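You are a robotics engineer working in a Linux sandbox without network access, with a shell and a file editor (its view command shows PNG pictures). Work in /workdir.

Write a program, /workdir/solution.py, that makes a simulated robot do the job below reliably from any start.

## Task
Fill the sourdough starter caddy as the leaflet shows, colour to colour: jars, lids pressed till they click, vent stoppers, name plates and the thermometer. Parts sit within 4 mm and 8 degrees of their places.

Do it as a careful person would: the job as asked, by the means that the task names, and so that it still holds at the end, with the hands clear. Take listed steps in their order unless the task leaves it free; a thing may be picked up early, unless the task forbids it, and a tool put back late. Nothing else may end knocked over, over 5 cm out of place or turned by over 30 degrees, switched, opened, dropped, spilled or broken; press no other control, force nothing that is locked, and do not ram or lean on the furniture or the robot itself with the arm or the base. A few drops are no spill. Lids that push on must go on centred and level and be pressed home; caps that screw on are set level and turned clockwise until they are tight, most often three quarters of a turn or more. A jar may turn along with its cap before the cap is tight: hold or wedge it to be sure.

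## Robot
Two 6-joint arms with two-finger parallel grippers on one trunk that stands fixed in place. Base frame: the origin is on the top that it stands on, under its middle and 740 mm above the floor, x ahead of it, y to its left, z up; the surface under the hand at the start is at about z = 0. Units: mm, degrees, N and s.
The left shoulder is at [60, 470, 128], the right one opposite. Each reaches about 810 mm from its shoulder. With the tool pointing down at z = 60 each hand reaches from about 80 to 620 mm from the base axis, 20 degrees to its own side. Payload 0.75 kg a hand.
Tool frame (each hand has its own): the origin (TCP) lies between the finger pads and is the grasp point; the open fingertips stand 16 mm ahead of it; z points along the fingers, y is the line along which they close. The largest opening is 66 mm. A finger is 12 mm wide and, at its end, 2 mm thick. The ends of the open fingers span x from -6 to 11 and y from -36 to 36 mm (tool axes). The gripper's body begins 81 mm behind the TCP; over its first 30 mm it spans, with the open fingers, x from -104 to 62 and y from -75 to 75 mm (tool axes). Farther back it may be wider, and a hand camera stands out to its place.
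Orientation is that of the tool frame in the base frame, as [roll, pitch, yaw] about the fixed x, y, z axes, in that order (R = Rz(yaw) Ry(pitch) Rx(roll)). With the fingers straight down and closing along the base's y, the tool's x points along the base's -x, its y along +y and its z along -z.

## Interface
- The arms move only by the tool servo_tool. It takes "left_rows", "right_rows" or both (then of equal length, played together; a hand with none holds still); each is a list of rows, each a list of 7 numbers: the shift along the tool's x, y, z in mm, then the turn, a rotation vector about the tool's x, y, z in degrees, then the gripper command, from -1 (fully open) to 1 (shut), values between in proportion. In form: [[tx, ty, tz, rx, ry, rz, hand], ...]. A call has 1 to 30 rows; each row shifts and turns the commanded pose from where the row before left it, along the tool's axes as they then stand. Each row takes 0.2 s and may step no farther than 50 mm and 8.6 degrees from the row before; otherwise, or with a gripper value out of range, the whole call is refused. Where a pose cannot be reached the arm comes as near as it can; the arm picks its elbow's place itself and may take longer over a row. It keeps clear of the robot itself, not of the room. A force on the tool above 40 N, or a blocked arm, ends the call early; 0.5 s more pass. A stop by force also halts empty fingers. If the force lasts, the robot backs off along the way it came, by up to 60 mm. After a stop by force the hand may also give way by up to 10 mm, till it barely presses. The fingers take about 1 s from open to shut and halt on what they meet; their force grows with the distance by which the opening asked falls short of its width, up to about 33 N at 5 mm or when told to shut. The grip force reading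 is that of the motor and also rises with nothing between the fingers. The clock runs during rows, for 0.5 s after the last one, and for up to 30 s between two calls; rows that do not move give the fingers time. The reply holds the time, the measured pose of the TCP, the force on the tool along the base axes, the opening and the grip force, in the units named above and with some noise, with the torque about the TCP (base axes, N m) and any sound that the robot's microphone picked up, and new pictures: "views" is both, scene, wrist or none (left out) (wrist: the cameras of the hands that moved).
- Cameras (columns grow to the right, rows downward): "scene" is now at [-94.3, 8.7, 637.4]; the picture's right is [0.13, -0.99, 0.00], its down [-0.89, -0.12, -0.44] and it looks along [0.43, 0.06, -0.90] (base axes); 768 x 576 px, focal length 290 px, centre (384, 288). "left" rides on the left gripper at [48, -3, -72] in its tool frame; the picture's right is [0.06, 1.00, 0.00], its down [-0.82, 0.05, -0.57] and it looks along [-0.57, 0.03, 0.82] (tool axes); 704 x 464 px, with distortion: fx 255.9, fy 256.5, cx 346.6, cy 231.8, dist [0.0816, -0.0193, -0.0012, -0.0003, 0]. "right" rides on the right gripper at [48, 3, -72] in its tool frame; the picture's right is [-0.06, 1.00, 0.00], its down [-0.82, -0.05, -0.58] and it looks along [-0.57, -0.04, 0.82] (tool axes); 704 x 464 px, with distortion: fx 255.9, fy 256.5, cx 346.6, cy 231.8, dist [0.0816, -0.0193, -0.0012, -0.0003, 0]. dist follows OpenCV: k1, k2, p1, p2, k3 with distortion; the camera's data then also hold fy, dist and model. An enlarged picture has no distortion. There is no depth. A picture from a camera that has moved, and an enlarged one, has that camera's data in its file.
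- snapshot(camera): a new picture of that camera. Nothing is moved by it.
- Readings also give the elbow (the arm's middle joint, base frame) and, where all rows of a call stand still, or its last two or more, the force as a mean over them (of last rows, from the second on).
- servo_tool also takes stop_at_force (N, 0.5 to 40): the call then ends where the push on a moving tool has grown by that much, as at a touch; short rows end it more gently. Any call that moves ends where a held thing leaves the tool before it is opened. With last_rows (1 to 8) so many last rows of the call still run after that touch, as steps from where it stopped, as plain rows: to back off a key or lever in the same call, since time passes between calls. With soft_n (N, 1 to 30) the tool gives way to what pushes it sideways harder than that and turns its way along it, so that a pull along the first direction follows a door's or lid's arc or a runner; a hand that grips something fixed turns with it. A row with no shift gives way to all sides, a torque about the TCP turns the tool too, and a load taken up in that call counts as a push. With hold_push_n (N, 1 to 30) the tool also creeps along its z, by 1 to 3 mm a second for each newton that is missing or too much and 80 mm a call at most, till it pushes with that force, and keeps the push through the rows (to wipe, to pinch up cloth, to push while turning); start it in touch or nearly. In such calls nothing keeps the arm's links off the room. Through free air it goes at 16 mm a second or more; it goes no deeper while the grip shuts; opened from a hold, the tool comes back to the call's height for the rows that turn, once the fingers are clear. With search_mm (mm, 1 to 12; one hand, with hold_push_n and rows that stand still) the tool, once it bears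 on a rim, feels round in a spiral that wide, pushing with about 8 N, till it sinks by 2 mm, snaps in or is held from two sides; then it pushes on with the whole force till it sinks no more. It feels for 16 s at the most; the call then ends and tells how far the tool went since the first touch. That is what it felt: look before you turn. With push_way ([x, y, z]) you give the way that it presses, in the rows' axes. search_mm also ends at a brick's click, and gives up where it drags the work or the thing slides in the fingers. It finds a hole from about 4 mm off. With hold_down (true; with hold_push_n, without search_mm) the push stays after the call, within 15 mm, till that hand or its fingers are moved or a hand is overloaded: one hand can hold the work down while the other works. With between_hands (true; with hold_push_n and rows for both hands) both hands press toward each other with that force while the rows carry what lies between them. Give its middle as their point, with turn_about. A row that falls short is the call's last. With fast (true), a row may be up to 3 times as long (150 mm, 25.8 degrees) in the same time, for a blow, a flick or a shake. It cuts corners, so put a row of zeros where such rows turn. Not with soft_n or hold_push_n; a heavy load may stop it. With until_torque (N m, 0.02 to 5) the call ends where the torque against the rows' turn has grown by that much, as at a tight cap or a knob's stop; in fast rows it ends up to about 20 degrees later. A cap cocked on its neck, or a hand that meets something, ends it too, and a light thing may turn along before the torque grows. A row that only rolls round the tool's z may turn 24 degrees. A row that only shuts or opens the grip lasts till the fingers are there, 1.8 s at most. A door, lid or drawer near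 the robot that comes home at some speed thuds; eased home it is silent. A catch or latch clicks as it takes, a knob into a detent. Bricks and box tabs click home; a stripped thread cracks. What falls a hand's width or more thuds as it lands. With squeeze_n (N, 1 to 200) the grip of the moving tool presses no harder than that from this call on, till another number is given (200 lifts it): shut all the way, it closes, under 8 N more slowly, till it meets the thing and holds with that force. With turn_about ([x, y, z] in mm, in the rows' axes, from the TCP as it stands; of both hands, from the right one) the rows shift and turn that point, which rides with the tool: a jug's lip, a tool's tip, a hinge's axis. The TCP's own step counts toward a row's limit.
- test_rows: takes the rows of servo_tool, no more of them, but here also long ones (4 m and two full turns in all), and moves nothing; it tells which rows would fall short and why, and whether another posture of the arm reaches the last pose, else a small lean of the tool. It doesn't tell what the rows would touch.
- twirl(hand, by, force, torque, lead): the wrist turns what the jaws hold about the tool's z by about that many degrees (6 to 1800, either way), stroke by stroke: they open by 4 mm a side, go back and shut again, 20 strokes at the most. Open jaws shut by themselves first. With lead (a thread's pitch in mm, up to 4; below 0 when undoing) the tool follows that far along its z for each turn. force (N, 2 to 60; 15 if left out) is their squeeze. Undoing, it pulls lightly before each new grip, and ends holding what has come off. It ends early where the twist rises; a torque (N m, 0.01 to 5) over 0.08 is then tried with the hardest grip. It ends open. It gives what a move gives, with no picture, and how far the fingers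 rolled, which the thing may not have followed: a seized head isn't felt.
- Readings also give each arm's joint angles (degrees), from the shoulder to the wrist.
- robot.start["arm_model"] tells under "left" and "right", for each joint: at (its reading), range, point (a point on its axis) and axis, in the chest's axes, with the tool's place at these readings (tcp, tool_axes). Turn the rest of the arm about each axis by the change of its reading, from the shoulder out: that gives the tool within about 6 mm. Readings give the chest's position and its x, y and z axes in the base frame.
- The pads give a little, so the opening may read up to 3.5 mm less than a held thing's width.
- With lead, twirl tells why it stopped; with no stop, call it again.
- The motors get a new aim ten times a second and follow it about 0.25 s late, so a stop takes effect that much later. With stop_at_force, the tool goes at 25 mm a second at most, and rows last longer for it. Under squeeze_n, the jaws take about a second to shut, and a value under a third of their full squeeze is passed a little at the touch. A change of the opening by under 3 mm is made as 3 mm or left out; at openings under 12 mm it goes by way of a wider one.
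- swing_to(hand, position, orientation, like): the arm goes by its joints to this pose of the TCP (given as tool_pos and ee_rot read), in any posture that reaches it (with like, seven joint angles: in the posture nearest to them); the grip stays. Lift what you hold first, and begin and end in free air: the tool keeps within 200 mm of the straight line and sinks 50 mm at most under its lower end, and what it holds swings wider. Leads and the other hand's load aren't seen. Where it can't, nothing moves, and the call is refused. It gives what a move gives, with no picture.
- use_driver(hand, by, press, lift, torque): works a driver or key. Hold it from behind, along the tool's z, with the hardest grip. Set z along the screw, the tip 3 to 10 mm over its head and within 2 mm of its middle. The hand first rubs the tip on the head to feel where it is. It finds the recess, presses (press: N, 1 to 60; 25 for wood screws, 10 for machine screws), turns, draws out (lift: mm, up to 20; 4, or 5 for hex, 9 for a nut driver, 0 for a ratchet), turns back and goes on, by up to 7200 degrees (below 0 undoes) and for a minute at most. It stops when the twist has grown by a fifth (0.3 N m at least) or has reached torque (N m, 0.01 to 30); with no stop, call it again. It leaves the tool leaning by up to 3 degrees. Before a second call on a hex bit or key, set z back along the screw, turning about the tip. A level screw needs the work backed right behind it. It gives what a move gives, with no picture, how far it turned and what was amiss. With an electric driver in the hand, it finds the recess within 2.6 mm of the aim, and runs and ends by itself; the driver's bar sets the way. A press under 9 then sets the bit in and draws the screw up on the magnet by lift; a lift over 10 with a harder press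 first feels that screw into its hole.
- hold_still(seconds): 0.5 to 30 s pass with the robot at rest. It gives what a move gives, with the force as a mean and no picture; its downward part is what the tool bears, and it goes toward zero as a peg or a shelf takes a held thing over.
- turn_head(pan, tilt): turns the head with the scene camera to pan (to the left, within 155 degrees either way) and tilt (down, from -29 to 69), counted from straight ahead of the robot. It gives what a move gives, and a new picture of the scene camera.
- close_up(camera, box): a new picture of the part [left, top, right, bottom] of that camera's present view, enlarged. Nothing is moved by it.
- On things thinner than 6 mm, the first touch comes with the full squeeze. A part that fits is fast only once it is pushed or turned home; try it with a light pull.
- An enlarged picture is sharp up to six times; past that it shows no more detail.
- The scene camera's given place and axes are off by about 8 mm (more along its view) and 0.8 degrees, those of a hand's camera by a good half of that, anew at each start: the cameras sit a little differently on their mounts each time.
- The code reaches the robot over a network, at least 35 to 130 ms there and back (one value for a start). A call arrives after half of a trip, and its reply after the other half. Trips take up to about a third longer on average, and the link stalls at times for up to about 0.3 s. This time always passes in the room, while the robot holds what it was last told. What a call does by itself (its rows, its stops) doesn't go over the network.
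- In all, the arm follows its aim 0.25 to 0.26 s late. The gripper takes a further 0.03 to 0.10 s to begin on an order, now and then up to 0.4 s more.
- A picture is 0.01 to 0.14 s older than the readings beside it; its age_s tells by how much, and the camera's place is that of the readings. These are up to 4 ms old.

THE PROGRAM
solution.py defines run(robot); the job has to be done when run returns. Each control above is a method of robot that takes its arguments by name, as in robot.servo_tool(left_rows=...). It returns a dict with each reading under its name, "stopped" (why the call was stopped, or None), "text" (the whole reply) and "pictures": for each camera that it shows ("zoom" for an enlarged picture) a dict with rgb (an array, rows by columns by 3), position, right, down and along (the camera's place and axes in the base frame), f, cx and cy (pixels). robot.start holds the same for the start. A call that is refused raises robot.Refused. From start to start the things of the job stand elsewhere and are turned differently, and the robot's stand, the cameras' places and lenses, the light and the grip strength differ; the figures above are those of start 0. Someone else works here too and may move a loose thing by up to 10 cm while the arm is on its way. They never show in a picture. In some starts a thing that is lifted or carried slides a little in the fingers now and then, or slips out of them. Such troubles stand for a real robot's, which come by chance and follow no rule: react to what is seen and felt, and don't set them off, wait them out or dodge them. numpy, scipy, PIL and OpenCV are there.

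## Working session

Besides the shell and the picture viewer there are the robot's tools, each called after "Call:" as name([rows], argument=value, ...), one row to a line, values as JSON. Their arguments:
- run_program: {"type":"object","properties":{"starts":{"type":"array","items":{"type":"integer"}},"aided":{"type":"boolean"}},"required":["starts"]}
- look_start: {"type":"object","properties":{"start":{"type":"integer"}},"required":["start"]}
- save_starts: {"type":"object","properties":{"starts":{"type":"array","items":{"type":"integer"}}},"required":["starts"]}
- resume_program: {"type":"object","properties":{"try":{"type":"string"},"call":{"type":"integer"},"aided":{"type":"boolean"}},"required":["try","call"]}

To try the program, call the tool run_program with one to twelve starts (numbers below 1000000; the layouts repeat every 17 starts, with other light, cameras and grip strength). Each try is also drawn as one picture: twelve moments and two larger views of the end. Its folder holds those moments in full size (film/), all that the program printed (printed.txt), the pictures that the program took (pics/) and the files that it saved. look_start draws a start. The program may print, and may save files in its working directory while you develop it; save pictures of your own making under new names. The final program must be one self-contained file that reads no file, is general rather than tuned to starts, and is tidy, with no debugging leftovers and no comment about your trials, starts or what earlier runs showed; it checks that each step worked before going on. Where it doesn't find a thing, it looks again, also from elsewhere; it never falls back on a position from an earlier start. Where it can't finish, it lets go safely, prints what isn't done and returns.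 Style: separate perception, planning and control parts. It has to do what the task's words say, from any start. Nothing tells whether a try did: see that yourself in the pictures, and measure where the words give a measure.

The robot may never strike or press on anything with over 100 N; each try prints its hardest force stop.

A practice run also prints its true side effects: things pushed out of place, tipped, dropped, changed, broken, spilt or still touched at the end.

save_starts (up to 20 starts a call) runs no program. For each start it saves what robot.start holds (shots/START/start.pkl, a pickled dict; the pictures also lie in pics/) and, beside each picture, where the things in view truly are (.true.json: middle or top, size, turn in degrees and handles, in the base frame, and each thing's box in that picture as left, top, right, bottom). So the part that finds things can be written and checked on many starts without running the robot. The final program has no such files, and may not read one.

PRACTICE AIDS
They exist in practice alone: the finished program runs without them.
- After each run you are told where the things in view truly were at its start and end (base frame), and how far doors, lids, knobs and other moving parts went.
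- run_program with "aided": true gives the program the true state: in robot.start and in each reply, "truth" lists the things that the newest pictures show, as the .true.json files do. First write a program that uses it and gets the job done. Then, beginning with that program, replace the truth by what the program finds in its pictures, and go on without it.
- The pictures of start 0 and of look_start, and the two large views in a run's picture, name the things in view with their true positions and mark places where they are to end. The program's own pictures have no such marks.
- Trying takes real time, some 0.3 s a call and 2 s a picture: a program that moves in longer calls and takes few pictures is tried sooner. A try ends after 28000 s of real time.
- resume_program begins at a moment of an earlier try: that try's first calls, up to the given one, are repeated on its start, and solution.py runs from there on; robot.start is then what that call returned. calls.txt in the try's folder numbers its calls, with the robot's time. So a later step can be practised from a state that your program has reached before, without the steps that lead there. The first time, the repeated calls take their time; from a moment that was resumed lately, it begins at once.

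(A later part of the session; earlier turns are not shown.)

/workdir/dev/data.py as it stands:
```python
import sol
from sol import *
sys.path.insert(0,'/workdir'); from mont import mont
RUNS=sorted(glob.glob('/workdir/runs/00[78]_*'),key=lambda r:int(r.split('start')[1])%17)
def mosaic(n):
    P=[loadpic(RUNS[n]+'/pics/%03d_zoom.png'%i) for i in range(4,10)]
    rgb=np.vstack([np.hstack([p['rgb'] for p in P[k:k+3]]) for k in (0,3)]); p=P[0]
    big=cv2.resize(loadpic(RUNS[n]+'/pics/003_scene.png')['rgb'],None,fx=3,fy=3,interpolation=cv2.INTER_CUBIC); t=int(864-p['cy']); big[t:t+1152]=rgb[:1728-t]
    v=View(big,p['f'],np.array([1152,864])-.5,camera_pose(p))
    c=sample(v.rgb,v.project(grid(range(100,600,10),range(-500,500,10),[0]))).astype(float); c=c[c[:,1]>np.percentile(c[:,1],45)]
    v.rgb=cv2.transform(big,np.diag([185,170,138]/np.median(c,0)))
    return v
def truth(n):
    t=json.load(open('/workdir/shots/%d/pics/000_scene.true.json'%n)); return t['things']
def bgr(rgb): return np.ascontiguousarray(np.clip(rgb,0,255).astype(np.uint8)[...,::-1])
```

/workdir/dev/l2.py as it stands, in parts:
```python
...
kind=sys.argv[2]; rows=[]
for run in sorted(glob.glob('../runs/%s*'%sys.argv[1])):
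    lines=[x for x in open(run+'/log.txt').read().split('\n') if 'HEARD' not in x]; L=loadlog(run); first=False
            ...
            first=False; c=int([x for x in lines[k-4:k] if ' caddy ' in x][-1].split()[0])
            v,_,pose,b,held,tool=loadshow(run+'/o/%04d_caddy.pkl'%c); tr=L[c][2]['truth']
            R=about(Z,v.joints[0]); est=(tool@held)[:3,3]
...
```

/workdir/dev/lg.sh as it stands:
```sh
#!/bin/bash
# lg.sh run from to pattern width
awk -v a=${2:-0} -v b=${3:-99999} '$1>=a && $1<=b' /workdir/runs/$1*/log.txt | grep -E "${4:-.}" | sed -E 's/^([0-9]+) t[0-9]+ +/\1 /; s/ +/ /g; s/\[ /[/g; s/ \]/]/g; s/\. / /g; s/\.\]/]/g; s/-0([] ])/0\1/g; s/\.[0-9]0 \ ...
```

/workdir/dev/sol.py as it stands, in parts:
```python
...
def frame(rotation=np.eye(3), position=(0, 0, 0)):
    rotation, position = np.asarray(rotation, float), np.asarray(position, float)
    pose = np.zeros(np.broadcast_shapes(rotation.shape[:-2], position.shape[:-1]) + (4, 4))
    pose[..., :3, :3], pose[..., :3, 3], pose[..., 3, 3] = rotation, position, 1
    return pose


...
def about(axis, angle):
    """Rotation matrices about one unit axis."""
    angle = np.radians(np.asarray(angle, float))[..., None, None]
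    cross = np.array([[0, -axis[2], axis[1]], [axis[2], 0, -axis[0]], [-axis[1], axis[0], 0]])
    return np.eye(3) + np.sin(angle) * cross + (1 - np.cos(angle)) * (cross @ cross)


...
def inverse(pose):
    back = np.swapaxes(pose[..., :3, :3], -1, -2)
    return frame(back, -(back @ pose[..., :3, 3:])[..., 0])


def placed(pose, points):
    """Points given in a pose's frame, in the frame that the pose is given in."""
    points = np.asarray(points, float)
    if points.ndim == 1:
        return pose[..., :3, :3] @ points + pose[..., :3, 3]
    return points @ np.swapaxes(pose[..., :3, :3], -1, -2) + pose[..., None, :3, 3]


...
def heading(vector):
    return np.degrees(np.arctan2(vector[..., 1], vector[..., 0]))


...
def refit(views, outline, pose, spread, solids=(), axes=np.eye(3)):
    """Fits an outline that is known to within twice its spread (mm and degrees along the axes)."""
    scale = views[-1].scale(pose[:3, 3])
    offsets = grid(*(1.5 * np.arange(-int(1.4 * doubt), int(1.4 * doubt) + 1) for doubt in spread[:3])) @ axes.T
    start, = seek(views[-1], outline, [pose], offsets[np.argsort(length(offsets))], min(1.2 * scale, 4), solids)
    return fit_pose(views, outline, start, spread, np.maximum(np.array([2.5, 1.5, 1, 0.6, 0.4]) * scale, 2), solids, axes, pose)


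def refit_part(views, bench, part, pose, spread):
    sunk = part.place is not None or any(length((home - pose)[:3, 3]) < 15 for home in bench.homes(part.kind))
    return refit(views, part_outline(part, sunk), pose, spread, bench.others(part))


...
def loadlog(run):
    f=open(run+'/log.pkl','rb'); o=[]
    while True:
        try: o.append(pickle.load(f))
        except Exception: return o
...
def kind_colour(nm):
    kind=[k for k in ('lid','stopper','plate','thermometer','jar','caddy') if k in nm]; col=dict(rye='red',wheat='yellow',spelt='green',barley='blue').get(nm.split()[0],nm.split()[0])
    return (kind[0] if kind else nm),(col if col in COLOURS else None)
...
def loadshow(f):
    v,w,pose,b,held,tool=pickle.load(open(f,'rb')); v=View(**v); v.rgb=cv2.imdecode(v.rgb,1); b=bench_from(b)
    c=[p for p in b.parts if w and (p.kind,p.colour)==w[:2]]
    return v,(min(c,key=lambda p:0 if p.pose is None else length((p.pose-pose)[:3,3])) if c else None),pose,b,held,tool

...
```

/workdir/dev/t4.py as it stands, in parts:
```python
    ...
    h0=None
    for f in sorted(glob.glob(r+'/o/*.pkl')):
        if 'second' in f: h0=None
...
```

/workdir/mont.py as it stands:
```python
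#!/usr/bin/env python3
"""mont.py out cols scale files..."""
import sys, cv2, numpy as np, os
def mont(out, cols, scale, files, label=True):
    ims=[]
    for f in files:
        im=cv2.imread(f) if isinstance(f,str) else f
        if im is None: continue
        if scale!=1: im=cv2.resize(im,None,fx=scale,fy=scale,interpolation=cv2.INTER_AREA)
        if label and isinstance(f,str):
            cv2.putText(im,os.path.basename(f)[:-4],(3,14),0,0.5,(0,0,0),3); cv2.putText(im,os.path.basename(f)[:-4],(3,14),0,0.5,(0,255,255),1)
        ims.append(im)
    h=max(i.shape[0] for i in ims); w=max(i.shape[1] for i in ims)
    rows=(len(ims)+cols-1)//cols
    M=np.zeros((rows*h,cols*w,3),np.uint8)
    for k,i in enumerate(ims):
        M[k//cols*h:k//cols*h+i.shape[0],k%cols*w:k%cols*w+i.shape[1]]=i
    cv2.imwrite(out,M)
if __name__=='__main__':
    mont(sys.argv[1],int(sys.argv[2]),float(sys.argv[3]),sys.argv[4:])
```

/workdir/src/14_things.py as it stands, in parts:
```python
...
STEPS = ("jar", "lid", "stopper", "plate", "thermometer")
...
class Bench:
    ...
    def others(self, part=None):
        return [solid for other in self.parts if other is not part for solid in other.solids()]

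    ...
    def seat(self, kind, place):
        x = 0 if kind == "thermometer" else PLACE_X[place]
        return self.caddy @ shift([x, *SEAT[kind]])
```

View /workdir/v/a.png

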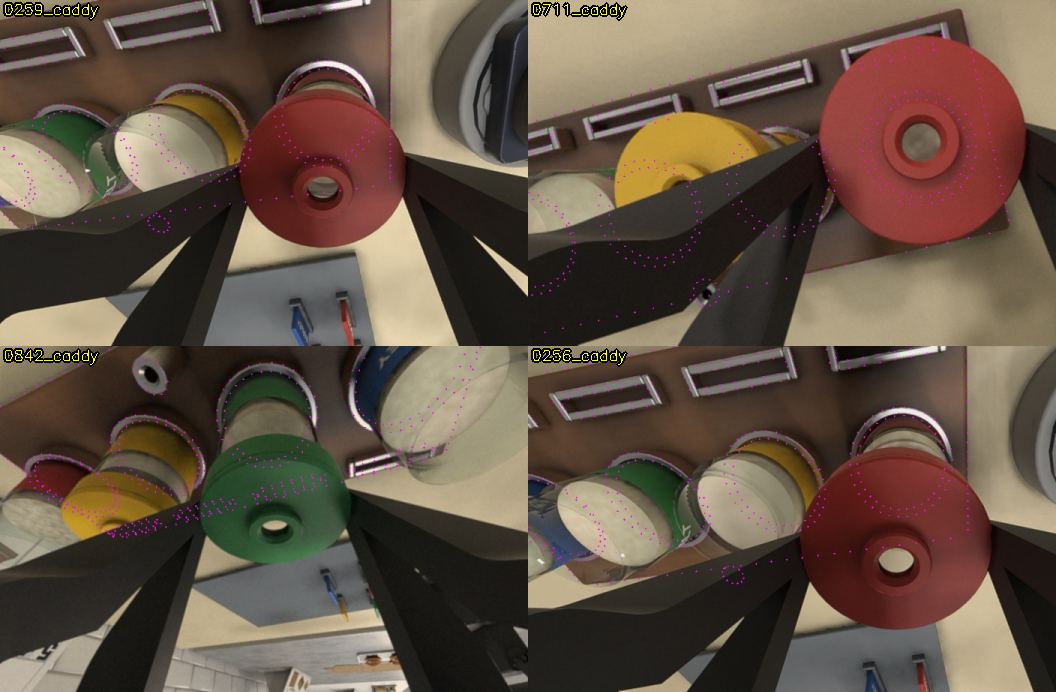

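```bash
cd /workdir; sed -n '/^class Fit/,$p' src/20_vision.py | head -150; grep -n "^def \|^class " src/20_vision.py
```

```text
class Fit:
    pose: np.ndarray
    support: float          # share of the edges in sight that the pictures bear out
    in_sight: float         # how many edges are in sight
    covariance: np.ndarray = None

    @property
    def count(self):
        return self.support * self.in_sight

    @property
    def refuted(self):
        return self.support < 0.5 and self.in_sight > 15


def fit_pose(views, outline, pose, spread, spans, solids=(), axes=np.eye(3), expected=None):
    """Moves a thing till its outline lies on the pictures' edges.

    spread holds the doubt of the expected pose (shift and turn along the axes), spans the
    search widths in pixels from round to round, solids whatever may hide the thing.
    """
    expected = pose if expected is None else expected
    covers = [view.cover(solids) for view in views]
    prior = np.kron(np.eye(2), axes.T) / np.asarray(spread, float)[:, None]
    prior = prior.T @ prior
    for span in spans:
        scale = max(span / 3, 0.7)
        matches = [(view, edges, *match_edges(view, cover, pose, edges, span))
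                   for view, cover in zip(views, covers)
                   for edges in outline(view, pose) if len(edges.points)]
        for _ in range(4):
            information, pull = prior.copy(), prior @ difference(expected, pose)
            borne_out, in_sight = 0, 1e-6
            for view, edges, targets, found, visible in matches:
                points = placed(pose, edges.points)
                pixels = view.project(points)
                misses = ((targets - pixels) * edges.normals).sum(1)
                slopes = ((view.project(points[:, None] + 0.01 * np.eye(3)) - pixels[:, None])
                          * edges.normals[:, None]).sum(-1) / 0.01
                slopes = np.c_[slopes, np.radians(np.cross(points - pose[:3, 3], slopes))]
                weights = edges.weight * found / (1 + (misses / (1.5 * scale)) ** 2) ** 2 / scale ** 2 / 3
                information += slopes.T @ (slopes * weights[:, None])
                pull += slopes.T @ (weights * misses)
                borne_out += edges.weight * (found & (np.abs(misses) < 2 * scale)).sum()
                in_sight += edges.weight * visible.sum()
            pose = nudged(pose, np.linalg.solve(information, pull))
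    return Fit(pose, borne_out / in_sight, in_sight, np.linalg.inv(information))


def finger_outline(view, pose):
    curves = []
    for ends, inward, count in (([(-0.2, -0.1, 16), (7.7, -0.1, 16)], Y, 12),
                                ([(-1.2, -0.1, 16), (-25.2, 6.65, -50)], X + Y, 24),
                                ([(8.7, 2, 16), (20, 26.25, -40)], -X, 24)):
        for points, mirror in zip(on_fingers(ends, view.opening), (1, -1)):
            curves.append(line(*points, inward * [1, mirror, 1], count))
    return [drawn_edges(view, pose, curves, "dark")]


def steel_curves():
    """The upper edges of the caddy's rings, slots and tube."""
    curves = [circle(TUBE_MOUTH, TUBE_OUTER, True, 12)]
    for x in PLACE_X:
        curves += [circle([x, RING_Y, RING_TOP], RING_OUTER, True, 32),
                   circle([x, RING_Y, RING_TOP - 2], RING_INNER, False, 32)]
        slot = np.array([x, SLOT_Y, SLOT_TOP])
        for way, (half, inward) in itertools.product((1, -1), ((SLOT_INNER, 1), (SLOT_OUTER, -1))):
            side, end = slot + way * half[1] * Y, slot + way * half[0] * X
            curves += [line(side - 25 * X, side + 25 * X, way * inward * Y, 6),
                       line(end - (half[1] - 1) * Y, end + (half[1] - 1) * Y, way * inward * X, 2)]
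    return curves


def slab_curves(slab, eye, count):
    """The upper edges of a box whose side faces are turned away from the eye, and the others."""
    far, near = [], []
    for out, half, along in ((X, slab.a, slab.b * Y), (-X, slab.a, slab.b * Y),
                             (Y, slab.b, slab.a * X), (-Y, slab.b, slab.a * X)):
        facing = eye @ out > half
        middle = out * half + (slab.low if facing else slab.high) * Z
        (near if facing else far).append(line(middle - 0.96 * along, middle + 0.96 * along, -out, count))
    return far, near


def slab_outline(view, pose, slab, cue, foot_weight):
    far, near = slab_curves(slab, placed(inverse(pose), view.pose[:3, 3]), 24)
    return [drawn_edges(view, pose, curves, cue, weight)
            for curves, weight in ((far, 1.0), (near, foot_weight)) if curves]


def caddy_outline(view, pose):
    return [drawn_edges(view, pose, steel_curves(), "steel")] + slab_outline(view, pose, BOARD, "wood", 0.1)


def tube_outline(view, pose):
    """The dark hole at the foot of the tube's funnel."""
    return [drawn_edges(view, pose, [circle(TUBE_MOUTH - 1.5 * Z, TUBE_INNER, True, 48)], "dark")]


def mat_outline(view, pose):
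    return slab_outline(view, pose, MAT, "neutral", 0.5)


def leaflet_outline(view, pose):
    left, up = LEAFLET.b * Y, 0.35 * LEAFLET.high * Z
    curves = [line(left, -left, Z, 40), line(left, left + up, -Y, 12), line(-left, up - left, Y, 12)]
    return [drawn_edges(view, pose, curves, "neutral")]


def jar_outline(view, pose, colour):
    eye = placed(inverse(pose), view.pose[:3, 3])
    curves = []
    for height, inward in ((JAR_BAND.low, Z), (JAR_BAND.high, -Z)):
        rim = circle(height * Z, JAR_BAND.a, True, 72)
        rim[:, 2] = inward
        curves.append(rim[spokes(72) @ eye > JAR_BAND.a + 0.03 * length(eye)])
    if length(eye[:2]) > 1.1 * JAR_BAND.a:
        for way in (1, -1):
            out = about(Z, heading(eye) + way * np.degrees(np.arccos(JAR_BAND.a / length(eye[:2]))))[:, 0]
            curves.append(line(JAR_BAND.a * out + JAR_BAND.low * Z, JAR_BAND.a * out + JAR_BAND.high * Z, -out, 8))
    outline = [drawn_edges(view, pose, curves, colour), silhouette(view, pose, SHAPES["jar"], None, 0.5)]
    if eye[2] > 0.3 * length(eye):
        outline.append(drawn_edges(view, pose, [circle(STARTER_LEVEL[colour] * Z, STARTER_RADIUS, True, 36)], "light", 0.7))
    return outline


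def lid_outline(view, pose, colour):
    from_above = placed(inverse(pose), view.pose[:3, 3])[2] > 0
    hole = circle(VENT.high * Z, VENT.a, False, 24) if from_above else circle(-9 * Z, LID_BORE, False, 36)
    return [silhouette(view, pose, SHAPES["lid"], colour), drawn_edges(view, pose, [hole], "light", 0.7)]


def stopper_outline(view, pose, _):
    plug_in_shade = pose[2, 2] > 0.7
    return [silhouette(view, pose, SHAPES["stopper"][2 if plug_in_shade else 0:], "white or neutral")]


def plate_outline(view, pose, colour):
    return [silhouette(view, pose, SHAPES["plate"], colour)]


def thermometer_outline(view, pose, _):
    edges = silhouette(view, pose, SHAPES["thermometer"], None, count=260)
    dial = edges.points[:, 2] > DIAL.low - 0.1
    outline = [edges.only(dial), replace(edges.only(~dial), weight=0.5)]
    if view.scale(pose[:3, 3]) > 2.5 and angle_between(view.pose[:3, 3] - placed(pose, DIAL.high * Z), pose[:3, 2]) < 70:
        outline.append(drawn_edges(view, pose, [circle(DIAL_HUB.high * Z, DIAL_HUB.a, False, 20)], "light"))
    return outline


5:def camera_pose(picture):
10:def sample(image, pixels, outside=0):
16:def paint(image, pixels, value, rim=0):
25:class View:
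79:def colour_gains(view, spots):
86:def ramp(value, start, end):
90:def likeness(rgb, cue):
125:class Edges:
139:def line(start, end, inward, count):
145:def circle(centre, radius, inside, count):
150:def drawn_edges(view, pose, curves, cue, weight=1.0):
159:def silhouette(view, pose, solids, cue, weight=1.0, count=130):
185:def match_edges(view, cover, pose, edges, span):
212:def seek(view, outline, poses, offsets, blur, solids=()):
236:class Fit:
251:def fit_pose(views, outline, pose, spread, spans, solids=(), axes=np.eye(3), expected=None):
285:def finger_outline(view, pose):
295:def steel_curves():
309:def slab_curves(slab, eye, count):
320:def slab_outline(view, pose, slab, cue, foot_weight):
326:def caddy_outline(view, pose):
330:def tube_outline(view, pose):
335:def mat_outline(view, pose):
339:def leaflet_outline(view, pose):
345:def jar_outline(view, pose, colour):
362:def lid_outline(view, pose, colour):
368:def stopper_outline(view, pose, _):
373:def plate_outline(view, pose, colour):
377:def thermometer_outline(view, pose, _):
386:def part_outline(part, sunk=False):
```

```bash
cd /workdir/dev; cat > l3.py <<'E'
from jd import *
import re
rows=[]
for run in sorted(glob.glob('../runs/%s*'%sys.argv[1])):
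    L=loadlog(run); fs=sorted(glob.glob(run+'/o/*.pkl'))
    for k,f in enumerate(fs):
        if not f.endswith('done.pkl'): continue
        v,part,pose,b,held,tool=loadshow(f); c=int(os.path.basename(f)[:4])
        if part.kind!='jar': continue
        tr=L[c][2]['truth']; mine=[t for t in tr if kind_colour(t['name'])==('jar',part.colour)]; cad=[t for t in tr if 'caddy' in t['name']] or [t for t in L[0][2]['truth'] if 'caddy' in t['name']]
        if not mine: continue
        pl=b.colour_order.index(part.colour); rel=inverse(b.caddy)@b.seat('jar',pl)
        TC=frame(about(Z,cad[0]['yaw']),np.r_[cad[0]['centre'][:2],0]); true=placed(inverse(TC@rel),mine[0]['centre'])
        seen=loadshow([g for g in fs[:k] if g.endswith('caddy.pkl')][-1])[2]
        a=placed(inverse(seen@rel),pose[:3,3])
        part.pose=pose
        cf=refit([v],caddy_outline,seen,[1.5,1.5,1,.2,.2,.3],b.others())
        j=refit_part([v],b,part,cf.pose@rel,[1.5,1.5,.3,.2,.2,1])
        j2=refit_part([v],b,part,seen@rel,[1.5,1.5,.3,.2,.2,1])
        e=[a-true,placed(inverse(cf.pose@rel),pose[:3,3])-true,placed(inverse(cf.pose@rel),j.pose[:3,3])-true,placed(inverse(seen@rel),j2.pose[:3,3])-true]
        R=TC[:3,:3].T@about(Z,heading(v.pose[:3,3]-pose[:3,3])); e=np.array(e)@R
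        rows.append(np.r_[true[:2],e.ravel()])
        if len(sys.argv)>2: print(run[-3:],c,true,e.ravel(),'%.2f %.0f'%(cf.support,cf.count))
np.set_printoptions(precision=2); rows=np.array(rows); rows=rows[np.abs(rows[:,:2]).max(1)<4]; print(len(rows),np.mean(rows,0),np.std(rows,0),sep='\n')
E
python3 l3.py 020; sed -n 345,396p ../src/20_vision.py | tail -14
```

```text
35
[ 0.33  0.11  0.12  0.05  1.48  0.1  -0.06  1.72 -0.09 -0.1   0.28  0.14 -0.02  0.28]
[0.57 0.74 1.08 0.65 0.88 1.16 0.6  0.92 0.89 0.64 0.21 1.04 0.74 0.21]
    return outline


def part_outline(part, sunk=False):
    """The outline function of a part; of a sunk one, the lower end is hidden in its holder."""
    whole = {"jar": jar_outline, "lid": lid_outline, "stopper": stopper_outline,
             "plate": plate_outline, "thermometer": thermometer_outline}[part.kind]
    lowest = SUNK_UP_TO[part.kind] if sunk else -np.inf

    def outline(view, pose):
        groups = [edges.only(edges.points[:, 2] > lowest) for edges in whole(view, pose, part.colour)]
        return [edges for edges in groups if len(edges.points)]

    return outline
```

```bash
cd /workdir/dev; python3 - <<'E'
from jd import *
L=loadlog('../runs/020_start104')
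for t in L[280][2]['truth'][:8]: print(t)
E
python3 l3.py 020_start10[248] v | sed -E 's/ +/ /g; s/\[ /[/g'
```

```text
{'name': 'starter caddy', 'centre': [310.0, 67.0, 32.0], 'size': [326.0, 134.0, 64.0], 'yaw': 177.0, 'tilt': 0, 'foot_top_z': [0.0, 64.0]}
{'name': 'rye starter jar', 'centre': [429.0, 54.0, 63.0], 'size': [52.0, 52.0, 78.0], 'yaw': 166.0, 'tilt': 0, 'foot_top_z': [24.0, 102.0]}
{'name': 'vent stopper', 'centre': [404.0, -203.0, 23.0], 'size': [18.0, 18.0, 26.0], 'yaw': -120.0, 'tilt': 0, 'foot_top_z': [10.0, 36.0]}
{'name': 'rye name plate', 'centre': [211.0, 332.0, 28.0], 'size': [52.0, 5.0, 36.0], 'yaw': -85.0, 'tilt': 0, 'foot_top_z': [10.0, 46.0]}
{'name': 'wheat starter jar', 'centre': [350.0, 58.0, 63.0], 'size': [52.0, 52.0, 78.0], 'yaw': -64.0, 'tilt': 0, 'foot_top_z': [24.0, 102.0]}
{'name': 'vent stopper', 'centre': [223.0, -393.0, 23.0], 'size': [18.0, 18.0, 26.0], 'yaw': 154.0, 'tilt': 0, 'foot_top_z': [10.0, 36.0]}
{'name': 'wheat name plate', 'centre': [258.0, 436.0, 28.0], 'size': [52.0, 5.0, 36.0], 'yaw': -85.0, 'tilt': 0, 'foot_top_z': [10.0, 46.0]}
{'name': 'spelt starter jar', 'centre': [270.0, 62.0, 63.0], 'size': [52.0, 52.0, 78.0], 'yaw': 163.0, 'tilt': 0, 'foot_top_z': [24.0, 102.0]}
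102 138 [0.2 0.4 0. ] [0. 0.5 0.7 -0.1 0.1 1.4 -0.3 0. 0.7 0. 0.5 0.5] 0.62 45
102 166 [-0.9 0.7 0. ] [-0.2 -0.3 1. -0.1 -0.5 1.9 -0.3 -0.5 0.4 -0.2 -0.2 0.5] 0.66 76
102 195 [0.2 0.4 0. ] [2. -0.8 2.6 2.8 -0.5 3.7 0.2 0. 0.3 1.5 -0.6 -0. ] 0.76 64
102 235 [1.2 0.1 0. ] [-1.1 0.7 0.7 -0.9 0.4 0.7 -1.2 0.3 0.7 -1.4 0.6 0.7] 0.76 71
104 120 [-0.3 0.3 0. ] [-0.4 -0.3 2. -0.3 -0.1 1.8 -0.3 0.1 0.3 -0.5 -0. 0.3] 0.72 81
104 190 [-0.4 -1.1 0. ] [0.2 1. 1.4 -0.1 1. 1.3 0.8 1.3 0.1 1. 1.3 0. ] 0.66 83
104 221 [0.5 -1.2 0. ] [-0.4 0.7 2.3 -0.6 0.8 2.4 -1.1 0.6 0.2 -0.9 0.5 0.2] 0.66 45
104 251 [-0.3 -0.9 0. ] [-0.7 0.3 2.1 -0.1 1.4 1.5 -0.5 0.8 0.1 0.2 0.4 0. ] 0.62 60
104 530 [0.5 -0.1 0. ] [-0.3 1.5 1.9 0.1 0.8 2.1 -0.6 0.5 0.3 -0.9 1.4 0.3] 0.72 59
108 111 [0.3 -0. 0. ] [-1.7 -0.6 0.1 -2. -0.1 0.4 -0.6 -0.1 0.1 -0.4 -0.5 0.4] 0.68 68
108 167 [-0.3 0.2 0. ] [-0.4 -0.6 1.7 -0.1 -0.3 1.3 0.7 -0.2 -0. 0.3 -0.5 0. ] 0.64 74
108 195 [0.1 0.4 0. ] [1. -0.4 2.1 0.7 -0.3 1.9 0.5 -0.2 0.2 0.8 -0.3 0.2] 0.76 73
108 229 [-0. -0.3 0. ] [-0.9 -0.9 -0.9 -1.1 -0.7 0.1 -0.7 -0.5 0. -0.1 -0.8 0.3] 0.76 64
108 513 [0.3 -0. 0. ] [1.2 0.6 2.8 1.4 0.3 3. 1.6 0.5 -0. 1.5 0.6 -0. ] 0.65 66
14
[0.08 -0.09 -0.1 0.09 1.47 -0.02 0.17 1.68 -0.13 0.19 0.24 0.07 0.16 0.25]
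[0.49 0.58 0.94 0.71 0.99 1.11 0.62 0.94 0.76 0.49 0.22 0.85 0.67 0.21]
```

```bash
cd /workdir; dev/lg.sh 020_start104 306 535 'TROUBLE|bench|nearby|plan|survey j|yellow \[' 200 | awk 'NR<14 || NR>48'; ls runs/020_start104/o | awk -F_ '$1>280 && $1<530' | grep jpg | tr '\n' ' '
```

```text
310 TROUBLE stopped in row 2 (right hand): the force on the tool passed its limit at 48 N (the readings are from after the stop); the commanded pose is now the measured one
335 survey jr 0.77/72 jy 0.30/27 jg 0.80/76 jb 0.87/80 lr 0.97/109 ly 1.00/112 lg 0.99/111 lb 0.98/110 pr 1.00/70 py 1.00/70 pg 1.00/71 pb 1.00/71 s 1.00/96 s 1.00/81 s 0.98/95 s 0.91/75 t 0.93/136
335 yellow [('jar', 0.69, [346.0, 45.0]), ('jar', 0.57, [512.0, -361.0])]
335 bench jr=0 jy(346,45,68/54) jg=2 jb=3 lr(500,-267,19/22) ly(560,-400,9/0) lg(509,-129,10/1) lb(359,-334,19/0) pr(218,339,28/0) py(265,443,28/0) pg(210,439,28/0) pb(273,343,28/0) s(224,-390,23/0) s
345 survey jr 0.77/74 jy 0.60/78 jg 0.83/79 jb 0.87/80 lr 0.97/108 ly 1.00/112 lg 0.99/111 lb 0.99/111 pr 1.00/70 py 0.99/69 pg 1.00/71 pb 1.00/71 s 1.00/96 s 1.00/81 s 0.98/95 s 0.93/76 t 0.92/135
345 bench jr=0 jy(346,45,68/54) jg=2 jb=3 lr(500,-267,19/22) ly(560,-400,9/0) lg(509,-129,10/1) lb(359,-334,19/0) pr(218,339,28/0) py(265,443,28/0) pg(210,439,28/0) pb(273,343,28/0) s(224,-390,23/0) s
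345 plan yellow jar 13.48 [(1, [354.0, 62.0], 'R', 32)]
348 nearby 0.41 [3.1 2.8 -14.1 28.6 -7.9 10]
348 TROUBLE the yellow jar is not where it was
361 survey jr 0.78/75 jg 0.80/76 jb 0.84/78 lr 0.97/109 ly 1.00/112 lg 0.99/111 lb 0.99/111 pr 1.00/70 py 0.97/68 pg 1.00/71 pb 1.00/71 s 1.00/96 s 1.00/81 s 0.98/95 s 0.93/76 t 0.92/134
361 yellow [('jar', 0.67, [346.0, 45.0]), ('jar', 0.53, [511.0, -362.0])]
361 bench jr=0 jy(346,45,68/55) jg=2 jb=3 lr(500,-267,19/22) ly(560,-400,9/0) lg(509,-129,10/1) lb(359,-334,19/0) pr(218,339,28/0) py(265,443,28/0) pg(210,439,28/0) pb(273,343,28/0) s(224,-390,23/0) s
361 plan yellow jar 15.07 [(1, [354.0, 62.0], 'R', 32)]
457 plan yellow jar 20.42 [(1, [354.0, 62.0], 'L', 48)]
460 nearby 0.51 [0.5 1.2 -1.8 5.3 0.2 3.8]
460 TROUBLE the yellow jar is not where it was
473 survey jr 0.79/76 jg 0.84/79 jb 0.85/79 lr 0.97/108 ly 1.00/112 lg 0.99/110 lb 0.98/110 pr 1.00/70 py 0.99/69 pg 0.99/70 pb 1.00/71 s 1.00/96 s 1.00/81 s 0.96/93 s 0.94/77 t 0.92/135
473 yellow [('jar', 0.68, [346.0, 45.0]), ('jar', 0.54, [512.0, -361.0])]
473 bench jr=0 jy(346,45,68/54) jg=2 jb=3 lr(500,-267,19/22) ly(560,-400,9/0) lg(509,-129,10/1) lb(359,-334,19/0) pr(218,339,28/0) py(265,443,28/0) pg(210,439,28/0) pb(273,343,28/0) s(224,-390,23/0) s
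473 plan yellow jar 20.97 [(1, [354.0, 62.0], 'R', 32)]
476 nearby 0.44 [-0.3 1.7 -0.8 1.7 1 2.4]
476 TROUBLE the yellow jar is not where it was
489 survey jr 0.77/74 jg 0.82/78 jb 0.85/78 lr 0.97/108 ly 1.00/112 lg 0.99/110 lb 0.98/110 pr 1.00/70 py 1.00/70 pg 1.00/70 pb 1.00/71 s 1.00/96 s 1.00/81 s 0.98/96 s 0.93/76 t 0.93/136
489 yellow [('jar', 0.66, [346.0, 45.0]), ('jar', 0.43, [512.0, -362.0])]
489 bench jr=0 jy(346,45,68/54) jg=2 jb=3 lr(500,-267,19/22) ly(560,-400,9/0) lg(509,-129,10/1) lb(359,-334,19/0) pr(218,339,28/0) py(265,443,28/0) pg(210,439,28/0) pb(273,343,28/0) s(224,-390,23/0) s
489 plan yellow jar 21.41 [(1, [354.0, 62.0], 'L', -56)]
492 nearby 0.74 [2.8 -1 -2.7 8.6 1 7.1]
492 plan yellow jar 12.72 [(1, [354.0, 62.0], 'R', -24)]
497 nearby 0.81 [-0.9 0.8 -0.3 1.6 0.1 1.2]
0290_held.jpg 0293_held.jpg 0294_caddy.jpg 0313_held.jpg 0315_held.jpg 0348_near.jpg 0364_near.jpg 0380_near.jpg 0396_near.jpg 0412_near.jpg 0428_near.jpg 0444_near.jpg 0460_near.jpg 0476_near.jpg 0492_near.jpg 0497_near.jpg 0499_second.jpg 0507_held.jpg 0509_held.jpg 0510_caddy.jpg 0512_held.jpg 0513_caddy.jpg 0526_held.jpg 
```

```bash
cd /workdir; python3 mont.py v/a.png 3 0.5 runs/020_start104/o/0348_near.jpg runs/020_start104/o/0906_near.jpg runs/020_start108/o/0722_near.jpg runs/020_start110/o/0720_near.jpg runs/020_start110/o/1098_near.jpg runs/020_start106/o/1514_near.jpg runs/020_start106/o/0483_near.jpg runs/020_start106/o/0757_near.jpg runs/020_start106/o/0839_near.jpg runs/020_start106/o/1274_near.jpg runs/020_start102/o/0608_near.jpg runs/020_start104/o/1370_near.jpg
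```

```text
(no output)
```

View /workdir/v/a.png

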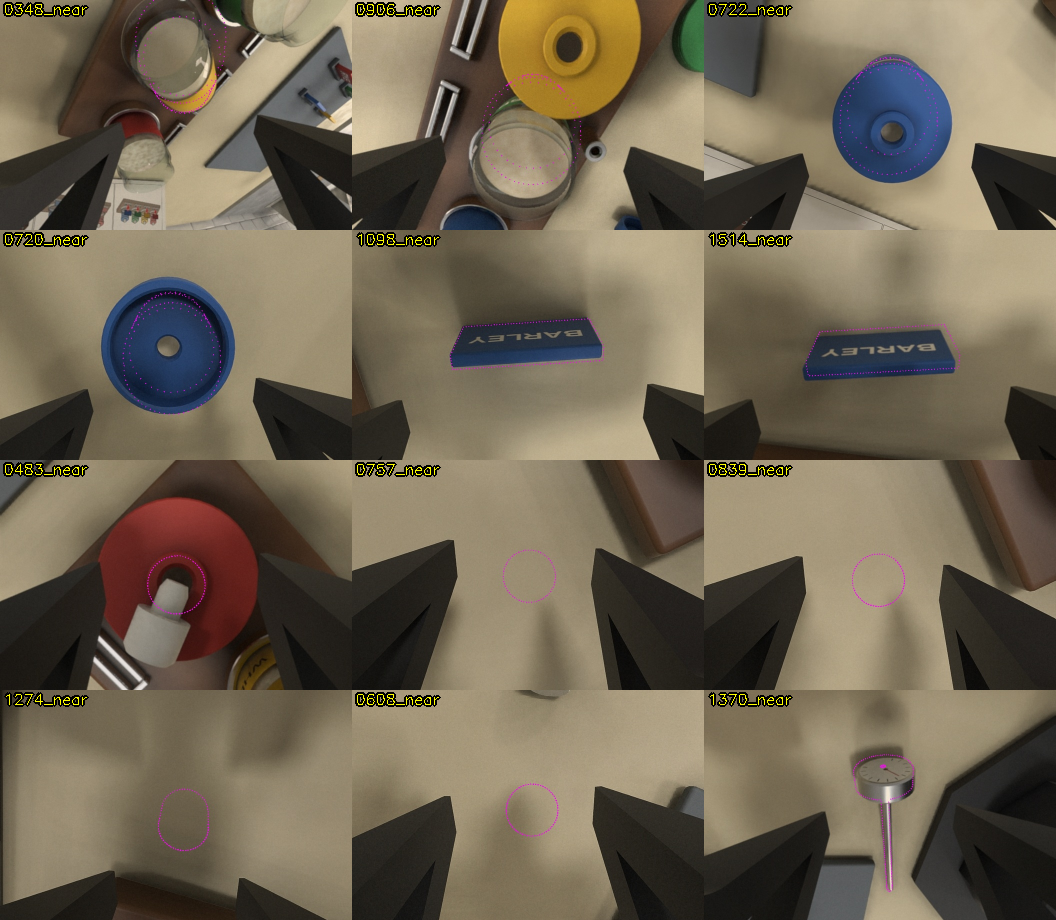

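```bash
cd /workdir; dev/lg.sh 020_start106 432 490 '.' 170 | grep -vE "survey caddy|settle" | sed -E 's/bench.*pb\([^)]*\)/bench /; s/survey j.*pb [0-9./]*/survey /'
```

```text
434 nearby 0.86 [-1.7 2.1 0 7.6 -178.8 0.2]
434 TASK stopper 0
434 plan stopper inf []
434 TROUBLE the stopper cannot be reached
447 survey lr 0.97/102 ly 0.99/110 lg 0.99/105 lb 0.92/100 pr 1.00/69 py 0.99/69 pg 0.99/69 pb 1.00/70 s 0.99/86 s 0.71/55 s 0.96/67 s 0.90/94 t 0.92/142
447 bench  s(414,-393,23/0) s(445,-546,13/179) s(254,-241,9/85)
447 TASK stopper 0
447 plan stopper 11.76 [(1, [355.0, 78.0], 'R', 24)]
450 nearby 1 [-0.3 3.2 -0.1 0.2 1.2 0]
452 second look 0.65 [-0.1 0.5 -5.4 -0.3 0.9 0.1] T[-2.5 2.9 -5.6] tilt 2/0
456 gripped 16.60 32.90 7.00
459 in hand 0.99 74 [-0.1 -0.2 -2.8 -0.2 -10.2 -0.1] w 16.60 T[-1 2.6 -3.1] tilt 10/1
459 put 5.17 True
462 in hand 0.97 72 [-0.1 0 -0.3 0 -0.1 0] w 16.60 T[0.3 0.1 -3.9] tilt 0/10
463 caddy 0.92 34 [0.9 0 2 0 0 0]
465 in hand 0.99 68 [-0.2 -0.1 0.2 0 -0.6 0] w 16.60 T[0.2 0.1 -3.3] tilt 1/9
466 caddy 1.00 51 [0.7 0 2 0 0 -0.1]
472 poised [0.1 0.6 -3.9] 2.70
475 lower 4.3/1N 4.4/8N 4.3/10N [0.8 2.3 4.2 0.8 -0.7 0]
476 in hand 1.00 67 [-0.1 -0.1 0.2 0.1 -0.4 0.1] w 16.60 T[0 0.1 -4] tilt 1/11
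476 height [0.9 2.4 4.1 0.7 -0.3 0]
480 inspect 0.86 112 [-0.1 -0.1 -6.9 0.5 0 -0.1] T[11.9 4.6 -1] tilt 0/90
480 TASK stopper 3
480 plan stopper 15.24 [(1, [349.0, -162.0], 'R', 24)]
483 nearby 0.16 [-7.7 -8.1 -12.1 0.1 0 0]
483 TROUBLE the stopper is not where it was
```

```bash
cd /workdir/dev; cat > tr.py <<'E'
from jd import *
run=glob.glob('../runs/%s*'%sys.argv[1])[0]; L=loadlog(run); known=[]
a,z=(int(sys.argv[3]),int(sys.argv[4])) if len(sys.argv)>3 else (0,99999); out=[]
for i,(n,kw,r) in enumerate(L):
    for t in r.get('truth') or []:
        if sys.argv[2] in t['name']:
            k=(*map(int,t['centre']),t['tilt'])+((int(t['yaw']),) if 'plate' in t['name'] else ())
            if not any(np.abs(np.subtract(k,o)).max()<=1 for o in known):
                known.append(k)
                if a<=i<=z: out.append('%d:%s'%(i,str(k).replace(' ','')))
print(' '.join(out))
E
python3 tr.py 020_start106 stopper 0 760
```

```text
0:(408,-395,23,0) 0:(250,-243,9,90) 0:(440,-549,13,0) 0:(153,-364,13,0) 457:(152,-366,26,1) 458:(153,-366,63,1) 460:(358,63,168,8) 461:(356,77,168,10) 464:(356,73,137,9) 467:(357,76,133,9) 469:(357,76,136,10) 470:(355,77,137,10) 472:(357,77,125,9) 473:(356,77,122,10) 478:(343,70,114,90) 572:(410,-395,36,0) 573:(410,-396,73,2) 575:(402,17,142,9) 576:(356,79,165,6) 579:(309,-420,302,32) 580:(297,-426,302,31) 581:(299,-426,301,31) 593:(366,66,168,7) 594:(357,78,164,8) 596:(357,78,161,8) 597:(353,75,163,2) 600:(356,73,143,3) 603:(352,75,133,3) 604:(357,76,139,4) 605:(359,72,134,3) 606:(356,77,142,4) 607:(353,72,135,3) 608:(355,73,136,4) 609:(354,76,138,5) 610:(353,75,136,4) 612:(354,76,130,4) 612:(342,69,116,72) 613:(358,77,132,4) 614:(358,75,126,4) 614:(341,69,114,90) 615:(357,76,122,4) 616:(358,78,122,4) 619:(356,76,122,7) 631:(253,-246,9,90)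 632:(250,-248,21,91) 633:(250,-246,58,90) 635:(249,-246,102,90) 637:(470,-131,145,109) 638:(470,-132,131,110) 639:(471,-132,124,109) 640:(472,-132,117,109) 641:(472,-131,105,109) 642:(472,-131,98,109) 643:(472,-131,88,109) 644:(472,-132,80,109) 645:(471,-133,64,109) 646:(472,-132,57,109) 647:(471,-131,44,109) 648:(472,-132,36,109) 649:(471,-133,24,110) 650:(472,-133,19,110) 651:(471,-131,16,109) 652:(471,-138,9,90) 677:(472,-138,24,89) 678:(473,-137,64,89) 680:(355,-7,155,1) 683:(351,-5,132,0) 686:(354,-7,125,1) 687:(352,-5,127,0) 688:(352,-7,128,0) 691:(353,-6,130,1) 693:(352,-7,117,2) 694:(352,-6,112,0)
```

```bash
cd /workdir/dev; cat > e1.py <<'E'
from data import *
import re,collections
D=collections.defaultdict(list); num=lambda s:np.array(re.findall(r'-?\d+\.?\d*',s),float)
for run in sorted(sum([glob.glob('../runs/%s*'%a) for a in sys.argv[1:]],[])):
    kind=None
    for l in open(run+'/log.txt'):
        if 'TASK' in l: kind=[k for k in STEPS if k in l][0]
        for tag in ('second look','in hand'):
            if tag in l and ' T[' in l:
                t=num(l.split(' T[')[1])
                if np.abs(t[:3]).max()<12: D[kind,tag].append(np.r_[t[:3],t[3]-t[4],num(l.split('[')[1])[:3]])
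        if ' height ' in l: D[kind,'h'].append(num(l.split('[')[1])[2])
for (k,tag),v in sorted(D.items()):
    v=np.array(v)
    if tag=='h': print(k,'heights',np.sort(v).round(1).tolist() if k!='jar' else (v.mean(),v.std()))
    else: print(k,tag,len(v),'mean',v.mean(0),'sd',v.std(0),'max',np.abs(v).max(0))
E
python3 e1.py 020; cd ..; python3 mont.py v/a.png 4 0.4 runs/020_start106/o/0434_near.jpg runs/020_start106/o/0450_near.jpg runs/020_start106/o/0452_second.jpg runs/020_start106/o/0459_held.jpg runs/020_start106/o/0465_held.jpg runs/020_start106/o/0476_held.jpg runs/020_start106/o/0480_done.jpg $(ls runs/020_start102/o/*held.jpg | awk -F/ '$4>"0400" && $4<"0580"' | awk 'NR%7==1')
```

```text
jar heights (np.float64(5.9849056603773585), np.float64(6.128110183821951))
jar in hand 178 mean [ 0.  -0.2  1.5  0.  -0.1  0.  -0.1] sd [1.2 0.8 0.7 0.8 0.3 0.1 0.5] max [5.5 3.4 4.4 5.  1.9 0.3 4.4]
jar second look 38 mean [ 0.3  0.   1.6  0.2 -0.2  0.3  1.3] sd [2.2 1.5 0.8 0.4 0.3 0.9 0.9] max [5.7 4.1 3.6 1.  1.  3.2 3. ]
lid heights [-42.7, -42.4, -42.4, -42.4, -42.4, -42.2, -40.2, -38.9, -30.1, -16.1, -11.6, -10.5, -10.0, -7.7, -4.7, -4.1, -1.6, -0.2, 0.5, 1.2, 1.3, 1.3, 1.3, 1.6, 1.7, 1.7, 1.7, 1.8, 1.9, 2.1, 2.2, 2.2, 2.2, 2.3, 2.5, 2.7, 2.7, 2.7, 2.7, 2.9, 2.9, 3.1, 3.2, 3.2, 3.3, 3.5, 3.7, 4.4, 4.4, 8.6]
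lid in hand 83 mean [-0.1 -0.1  0.8 -1.2  0.4 -0.  -0.6] sd [1.2 1.1 2.  5.2 1.6 0.1 1.4] max [ 3.1  3.4 11.  30.   7.8  0.3  8.1]
lid second look 24 mean [-0.8 -0.1  1.1  0.3 -0.1 -0.1  0.7] sd [1.5 1.4 1.5 0.5 0.3 0.4 1.4] max [3.  3.2 3.4 1.  0.8 0.9 3.3]
plate heights [-1.7, -0.7, -0.3, -0.2, -0.2, -0.2, -0.1, -0.1, 0.0, 0.1, 0.1, 0.2, 0.2, 0.3, 0.3, 0.3, 0.3, 0.4, 0.4, 0.5, 0.5, 0.5, 0.6, 0.7, 0.8, 0.9, 1.0, 1.1, 1.5, 6.8, 7.1, 7.1, 7.5, 7.5, 7.9, 7.9, 8.0, 8.1, 8.1, 8.2, 8.2, 8.2, 8.2, 8.3, 8.8, 8.8, 8.8, 9.1, 9.1, 9.2, 9.2, 9.3, 9.4, 9.4, 9.5, 9.6, 9.6, 9.6, 9.8, 9.8, 10.3, 10.4, 16.4, 16.6, 16.8, 17.4, 17.6, 18.1, 18.2, 18.2, 18.5, 19.0, 19.2, 19.3, 20.2, 21.7, 27.2]
plate in hand 215 mean [ 0.1  0.1  1.  -1.2 -0.   0.  -0.2] sd [1.3 1.  2.9 2.5 0.6 0.1 0.9] max [4.6 2.9 9.7 8.  5.4 0.2 9.6]
plate second look 49 mean [ 1.3  0.4  1.   0.9 -0.   0.   1. ] sd [2.  0.8 1.  0.5 0.3 0.2 1. ] max [4.4 1.6 2.8 2.  0.8 0.6 2.8]
stopper heights [-7.8, -7.6, -7.6, -7.6, -6.2, -5.4, -5.3, -1.2, -1.1, -0.8, -0.8, -0.4, -0.4, -0.3, -0.3, -0.2, -0.2, 0.1, 0.2, 0.2, 0.7, 0.7, 0.7, 0.8, 0.8, 1.6, 2.0, 2.2, 4.1, 4.4, 5.4, 5.6, 5.7, 8.5, 8.7, 9.4, 9.4, 9.5, 9.6, 9.6, 9.7, 9.7, 9.7, 10.0, 10.0]
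stopper in hand 157 mean [-0.1 -0.1 -0.6 -0.7 -0.2 -0.  -0. ] sd [1.2 1.  3.1 2.5 1.1 0.1 1.4] max [ 3.7  5.9  7.2 10.   9.2  0.2  8. ]
stopper second look 31 mean [-0.7  0.   1.  -0.  -0.1 -0.1  0.9] sd [1.9 1.1 2.3 1.3 0.4 0.5 2.2] max [4.1 2.9 5.8 4.  1.3 1.7 5.4]
thermometer heights [-0.9, -0.9, -0.9, -0.9, -0.8, -0.6, -0.2, 0.5, 0.5, 1.0, 1.4, 1.6, 1.7, 1.8, 40.7, 41.4, 41.8, 42.0]
thermometer in hand 55 mean [ 0.8 -0.6  1.8  0.  -0.1  0.1  0. ] sd [1.2 0.7 0.6 0.7 0.8 0.5 1.1] max [2.9 2.1 3.8 1.  3.5 2.6 3.5]
thermometer second look 8 mean [-0.8 -0.8  2.  -0.1 -0.2  0.2  1. ] sd [1.7 1.3 1.7 1.1 0.6 1.8 1.7] max [3.5 3.5 4.9 2.  1.1 3.8 3.4]
```

View /workdir/v/a.png

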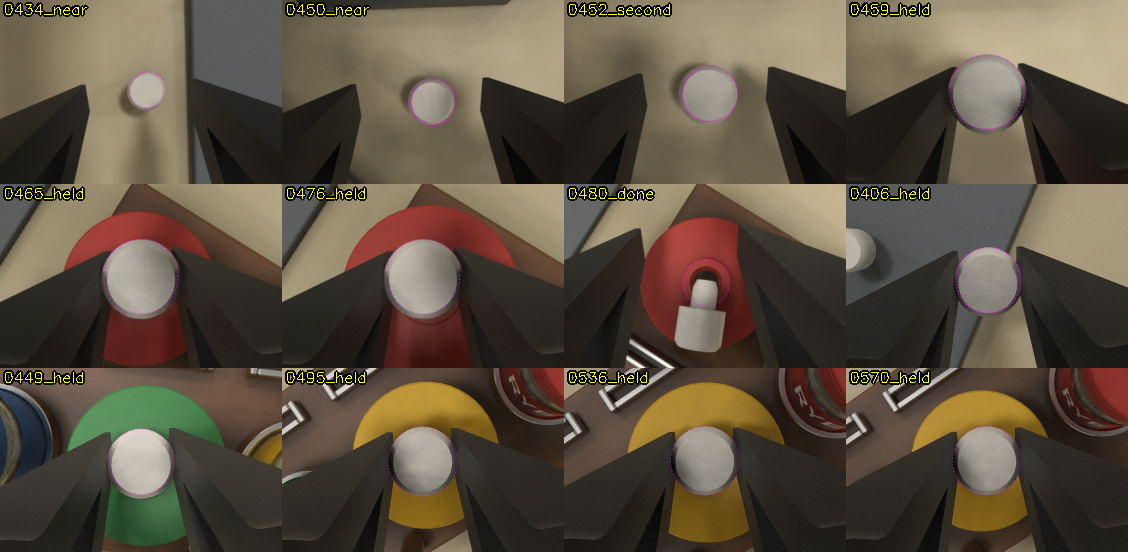

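```bash
cd /workdir; dev/lg.sh 020_start102 470 545 'plan|second|in hand|poised|lower' 140; dev/lg.sh 020_start112 640 745 'TASK|plan|second|in hand|poised|lower|gripped' 140 | tail -24
```

```text
477 poised [-0.2 0.2 -1.7] 1.00
480 lower 9.8/4N 10.0/8N 9.7/13N [2.2 4.3 9.4 2 -0.8 -0.1]
481 in hand 1.00 76 [-0.1 0 0 0 -0.1 0] w 16.50 T[0.2 -0.7 1.2] tilt 1/1
484 in hand 1.00 76 [0 0 0 0 -0.1 0] w 16.50 T[0.9 -0.3 1.3] tilt 1/0
490 poised [-0.1 0.5 -1.6] 3.30
491 lower 9.5/13N [0.6 2.5 9.5 0.7 -0.4 0.3]
492 in hand 1.00 76 [-0.3 0 0 0 -1.3 0] w 16.50 T[0.5 -1.1 1.1] tilt 1/1
495 in hand 1.00 76 [-0.2 0 0 0 -0.9 0] w 16.50 T[0.1 -1.1 1.3] tilt 2/0
498 poised [-0.3 0.1 -2.4] 1.70
499 lower 8.8/12N [0.8 2.9 8.6 1.1 -0.5 0.3]
500 in hand 1.00 76 [0 0 0 0 0 0] w 16.50 T[0.5 -1.1 1.7] tilt 1/3
503 in hand 1.00 76 [0 0 0 0 -0.2 0] w 16.50 T[0.9 -1.3 0.7] tilt 0/2
507 poised [0.9 1.3 1.7] 3.30
510 lower 9.8/2N 9.6/3N 9.6/15N [0.5 3.1 9.5 1.4 -0.4 0]
511 in hand 1.00 76 [0 0 0 0 0 0] w 16.50 T[0.6 -1.2 1.3] tilt 1/4
514 in hand 1.00 76 [-0.1 0 -0.1 0 -0.5 0] w 16.50 T[0.2 -1.2 1.1] tilt 0/3
521 poised [0.1 0.4 -1.5] 5.40
522 lower 9.8/12N [1 2.5 9.6 0.9 -0.4 0.1]
523 in hand 1.00 76 [0 0 0 0 0 0] w 16.50 T[0.8 -1.5 1.4] tilt 1/4
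526 in hand 1.00 76 [0 0 0 0 0.3 0] w 16.50 T[0.4 -1.5 1.2] tilt 1/3
534 poised [-0.8 0.4 -1.5] 3.40
535 lower 9.7/8N [-0.3 1.2 9.6 0.7 -0.3 0]
536 in hand 1.00 76 [0 0 0 0 0.1 0] w 16.50 T[0.6 -0.8 1.4] tilt 1/3
539 in hand 1.00 76 [0.1 0 0 0 0.2 0] w 16.50 T[0.3 -0.8 1] tilt 1/3
544 poised [0.4 1.4 -2.1] 3.80
677 poised [1 -0.4 -1.4] 4.00
679 lower 8.0/3N 8.0/11N [0.9 -2.1 7.9 -0.9 -0.3 0]
680 in hand 0.77 36 [-0.5 0 -0.3 0 1.3 0] w 50.70 T[-0.4 1 -1.5] tilt 2/3
683 in hand 0.89 79 [0.8 0 -0.2 0 -1.5 0] w 50.70 T[-0.9 1.3 -0.4] tilt 0/2
687 poised [0.8 -0.9 -0.1] 2.00
689 lower 9.2/1N 9.4/7N [1.3 -1 9.3 -0.8 -0.2 0.3]
690 in hand 1.00 45 [0 0 0 0 0.2 0.1] w 50.70 T[-1.2 1.1 -0.8] tilt 1/3
693 in hand 0.92 81 [-0.2 0 -2.6 -0.2 -7.2 0.1] w 50.70 T[-1 1.8 1.7] tilt 7/2
697 poised [0.1 -0.2 2.2] 6.00
702 lower 10.2/2N 5.7/1N 5.3/5N 2.4/8N 2.3/9N [0 -3.7 2.2 -1.2 -0.3 0.1]
703 in hand 0.88 68 [3.8 0 -6.3 0 1.6 -0.1] w 50.70 T[-0.4 1.9 8.7] tilt 3/10
706 in hand 0.91 69 [0.3 0 -0.5 0 0.1 -0.1] w 50.70 T[-1.6 2.3 9] tilt 2/9
718 poised [-0.4 -0.3 9.2] 16.20
719 lower 18.6/19N [0.5 -1.4 18.5 -0.8 -0.3 -0.3]
720 in hand 0.87 65 [-0.1 0 0.3 -0.1 0 0] w 50.70 T[-1 1.6 8.6] tilt 1/8
723 in hand 0.93 70 [-0.1 0 0.2 0.1 -0.2 0] w 50.70 T[-1.5 2 8.7] tilt 1/6
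727 poised [-0.4 3.7 -0.5] 12.10
728 lower 8.7/12N [0.4 1.4 8.7 0.1 -0.1 -0.1]
729 in hand 1.00 38 [0.9 0 0.4 0.1 -2.4 -0.2] w 51.00 T[-0.8 0.2 8] tilt 2/3
732 in hand 0.94 73 [-0.6 0 -0.3 0.2 -2.4 0] w 50.70 T[-0.8 1.3 8.5] tilt 5/4
740 poised [0.4 -0.3 5.6] 3.00
741 lower 21.6/0N [2.9 -3.8 21.4 -1.7 -1.1 0.1]
742 in hand 0.97 38 [0.6 0 0.3 -0.1 -1.3 0.1] w 50.70 T[-0.5 1.2 8.5] tilt 1/2
745 in hand 0.91 72 [0 0 0 0 -0.1 0.1] w 50.70 T[-1.2 0.9 8.4] tilt 1/2
```

```bash
cd /workdir; f(){ ls runs/020_start$1/o/*$2.jpg | awk -F/ -v a=$3 -v b=$4 'substr($4,1,4)+0>=a && substr($4,1,4)+0<=b' | awk -v n=$5 'NR%n==1 || n==1'; }; python3 mont.py v/a.png 4 0.4 $(f 112 second 660 720 1) $(f 112 held 680 797 8) $(f 112 held 820 990 7) $(f 110 held 1230 1353 6)
```

```text
(no output)
```

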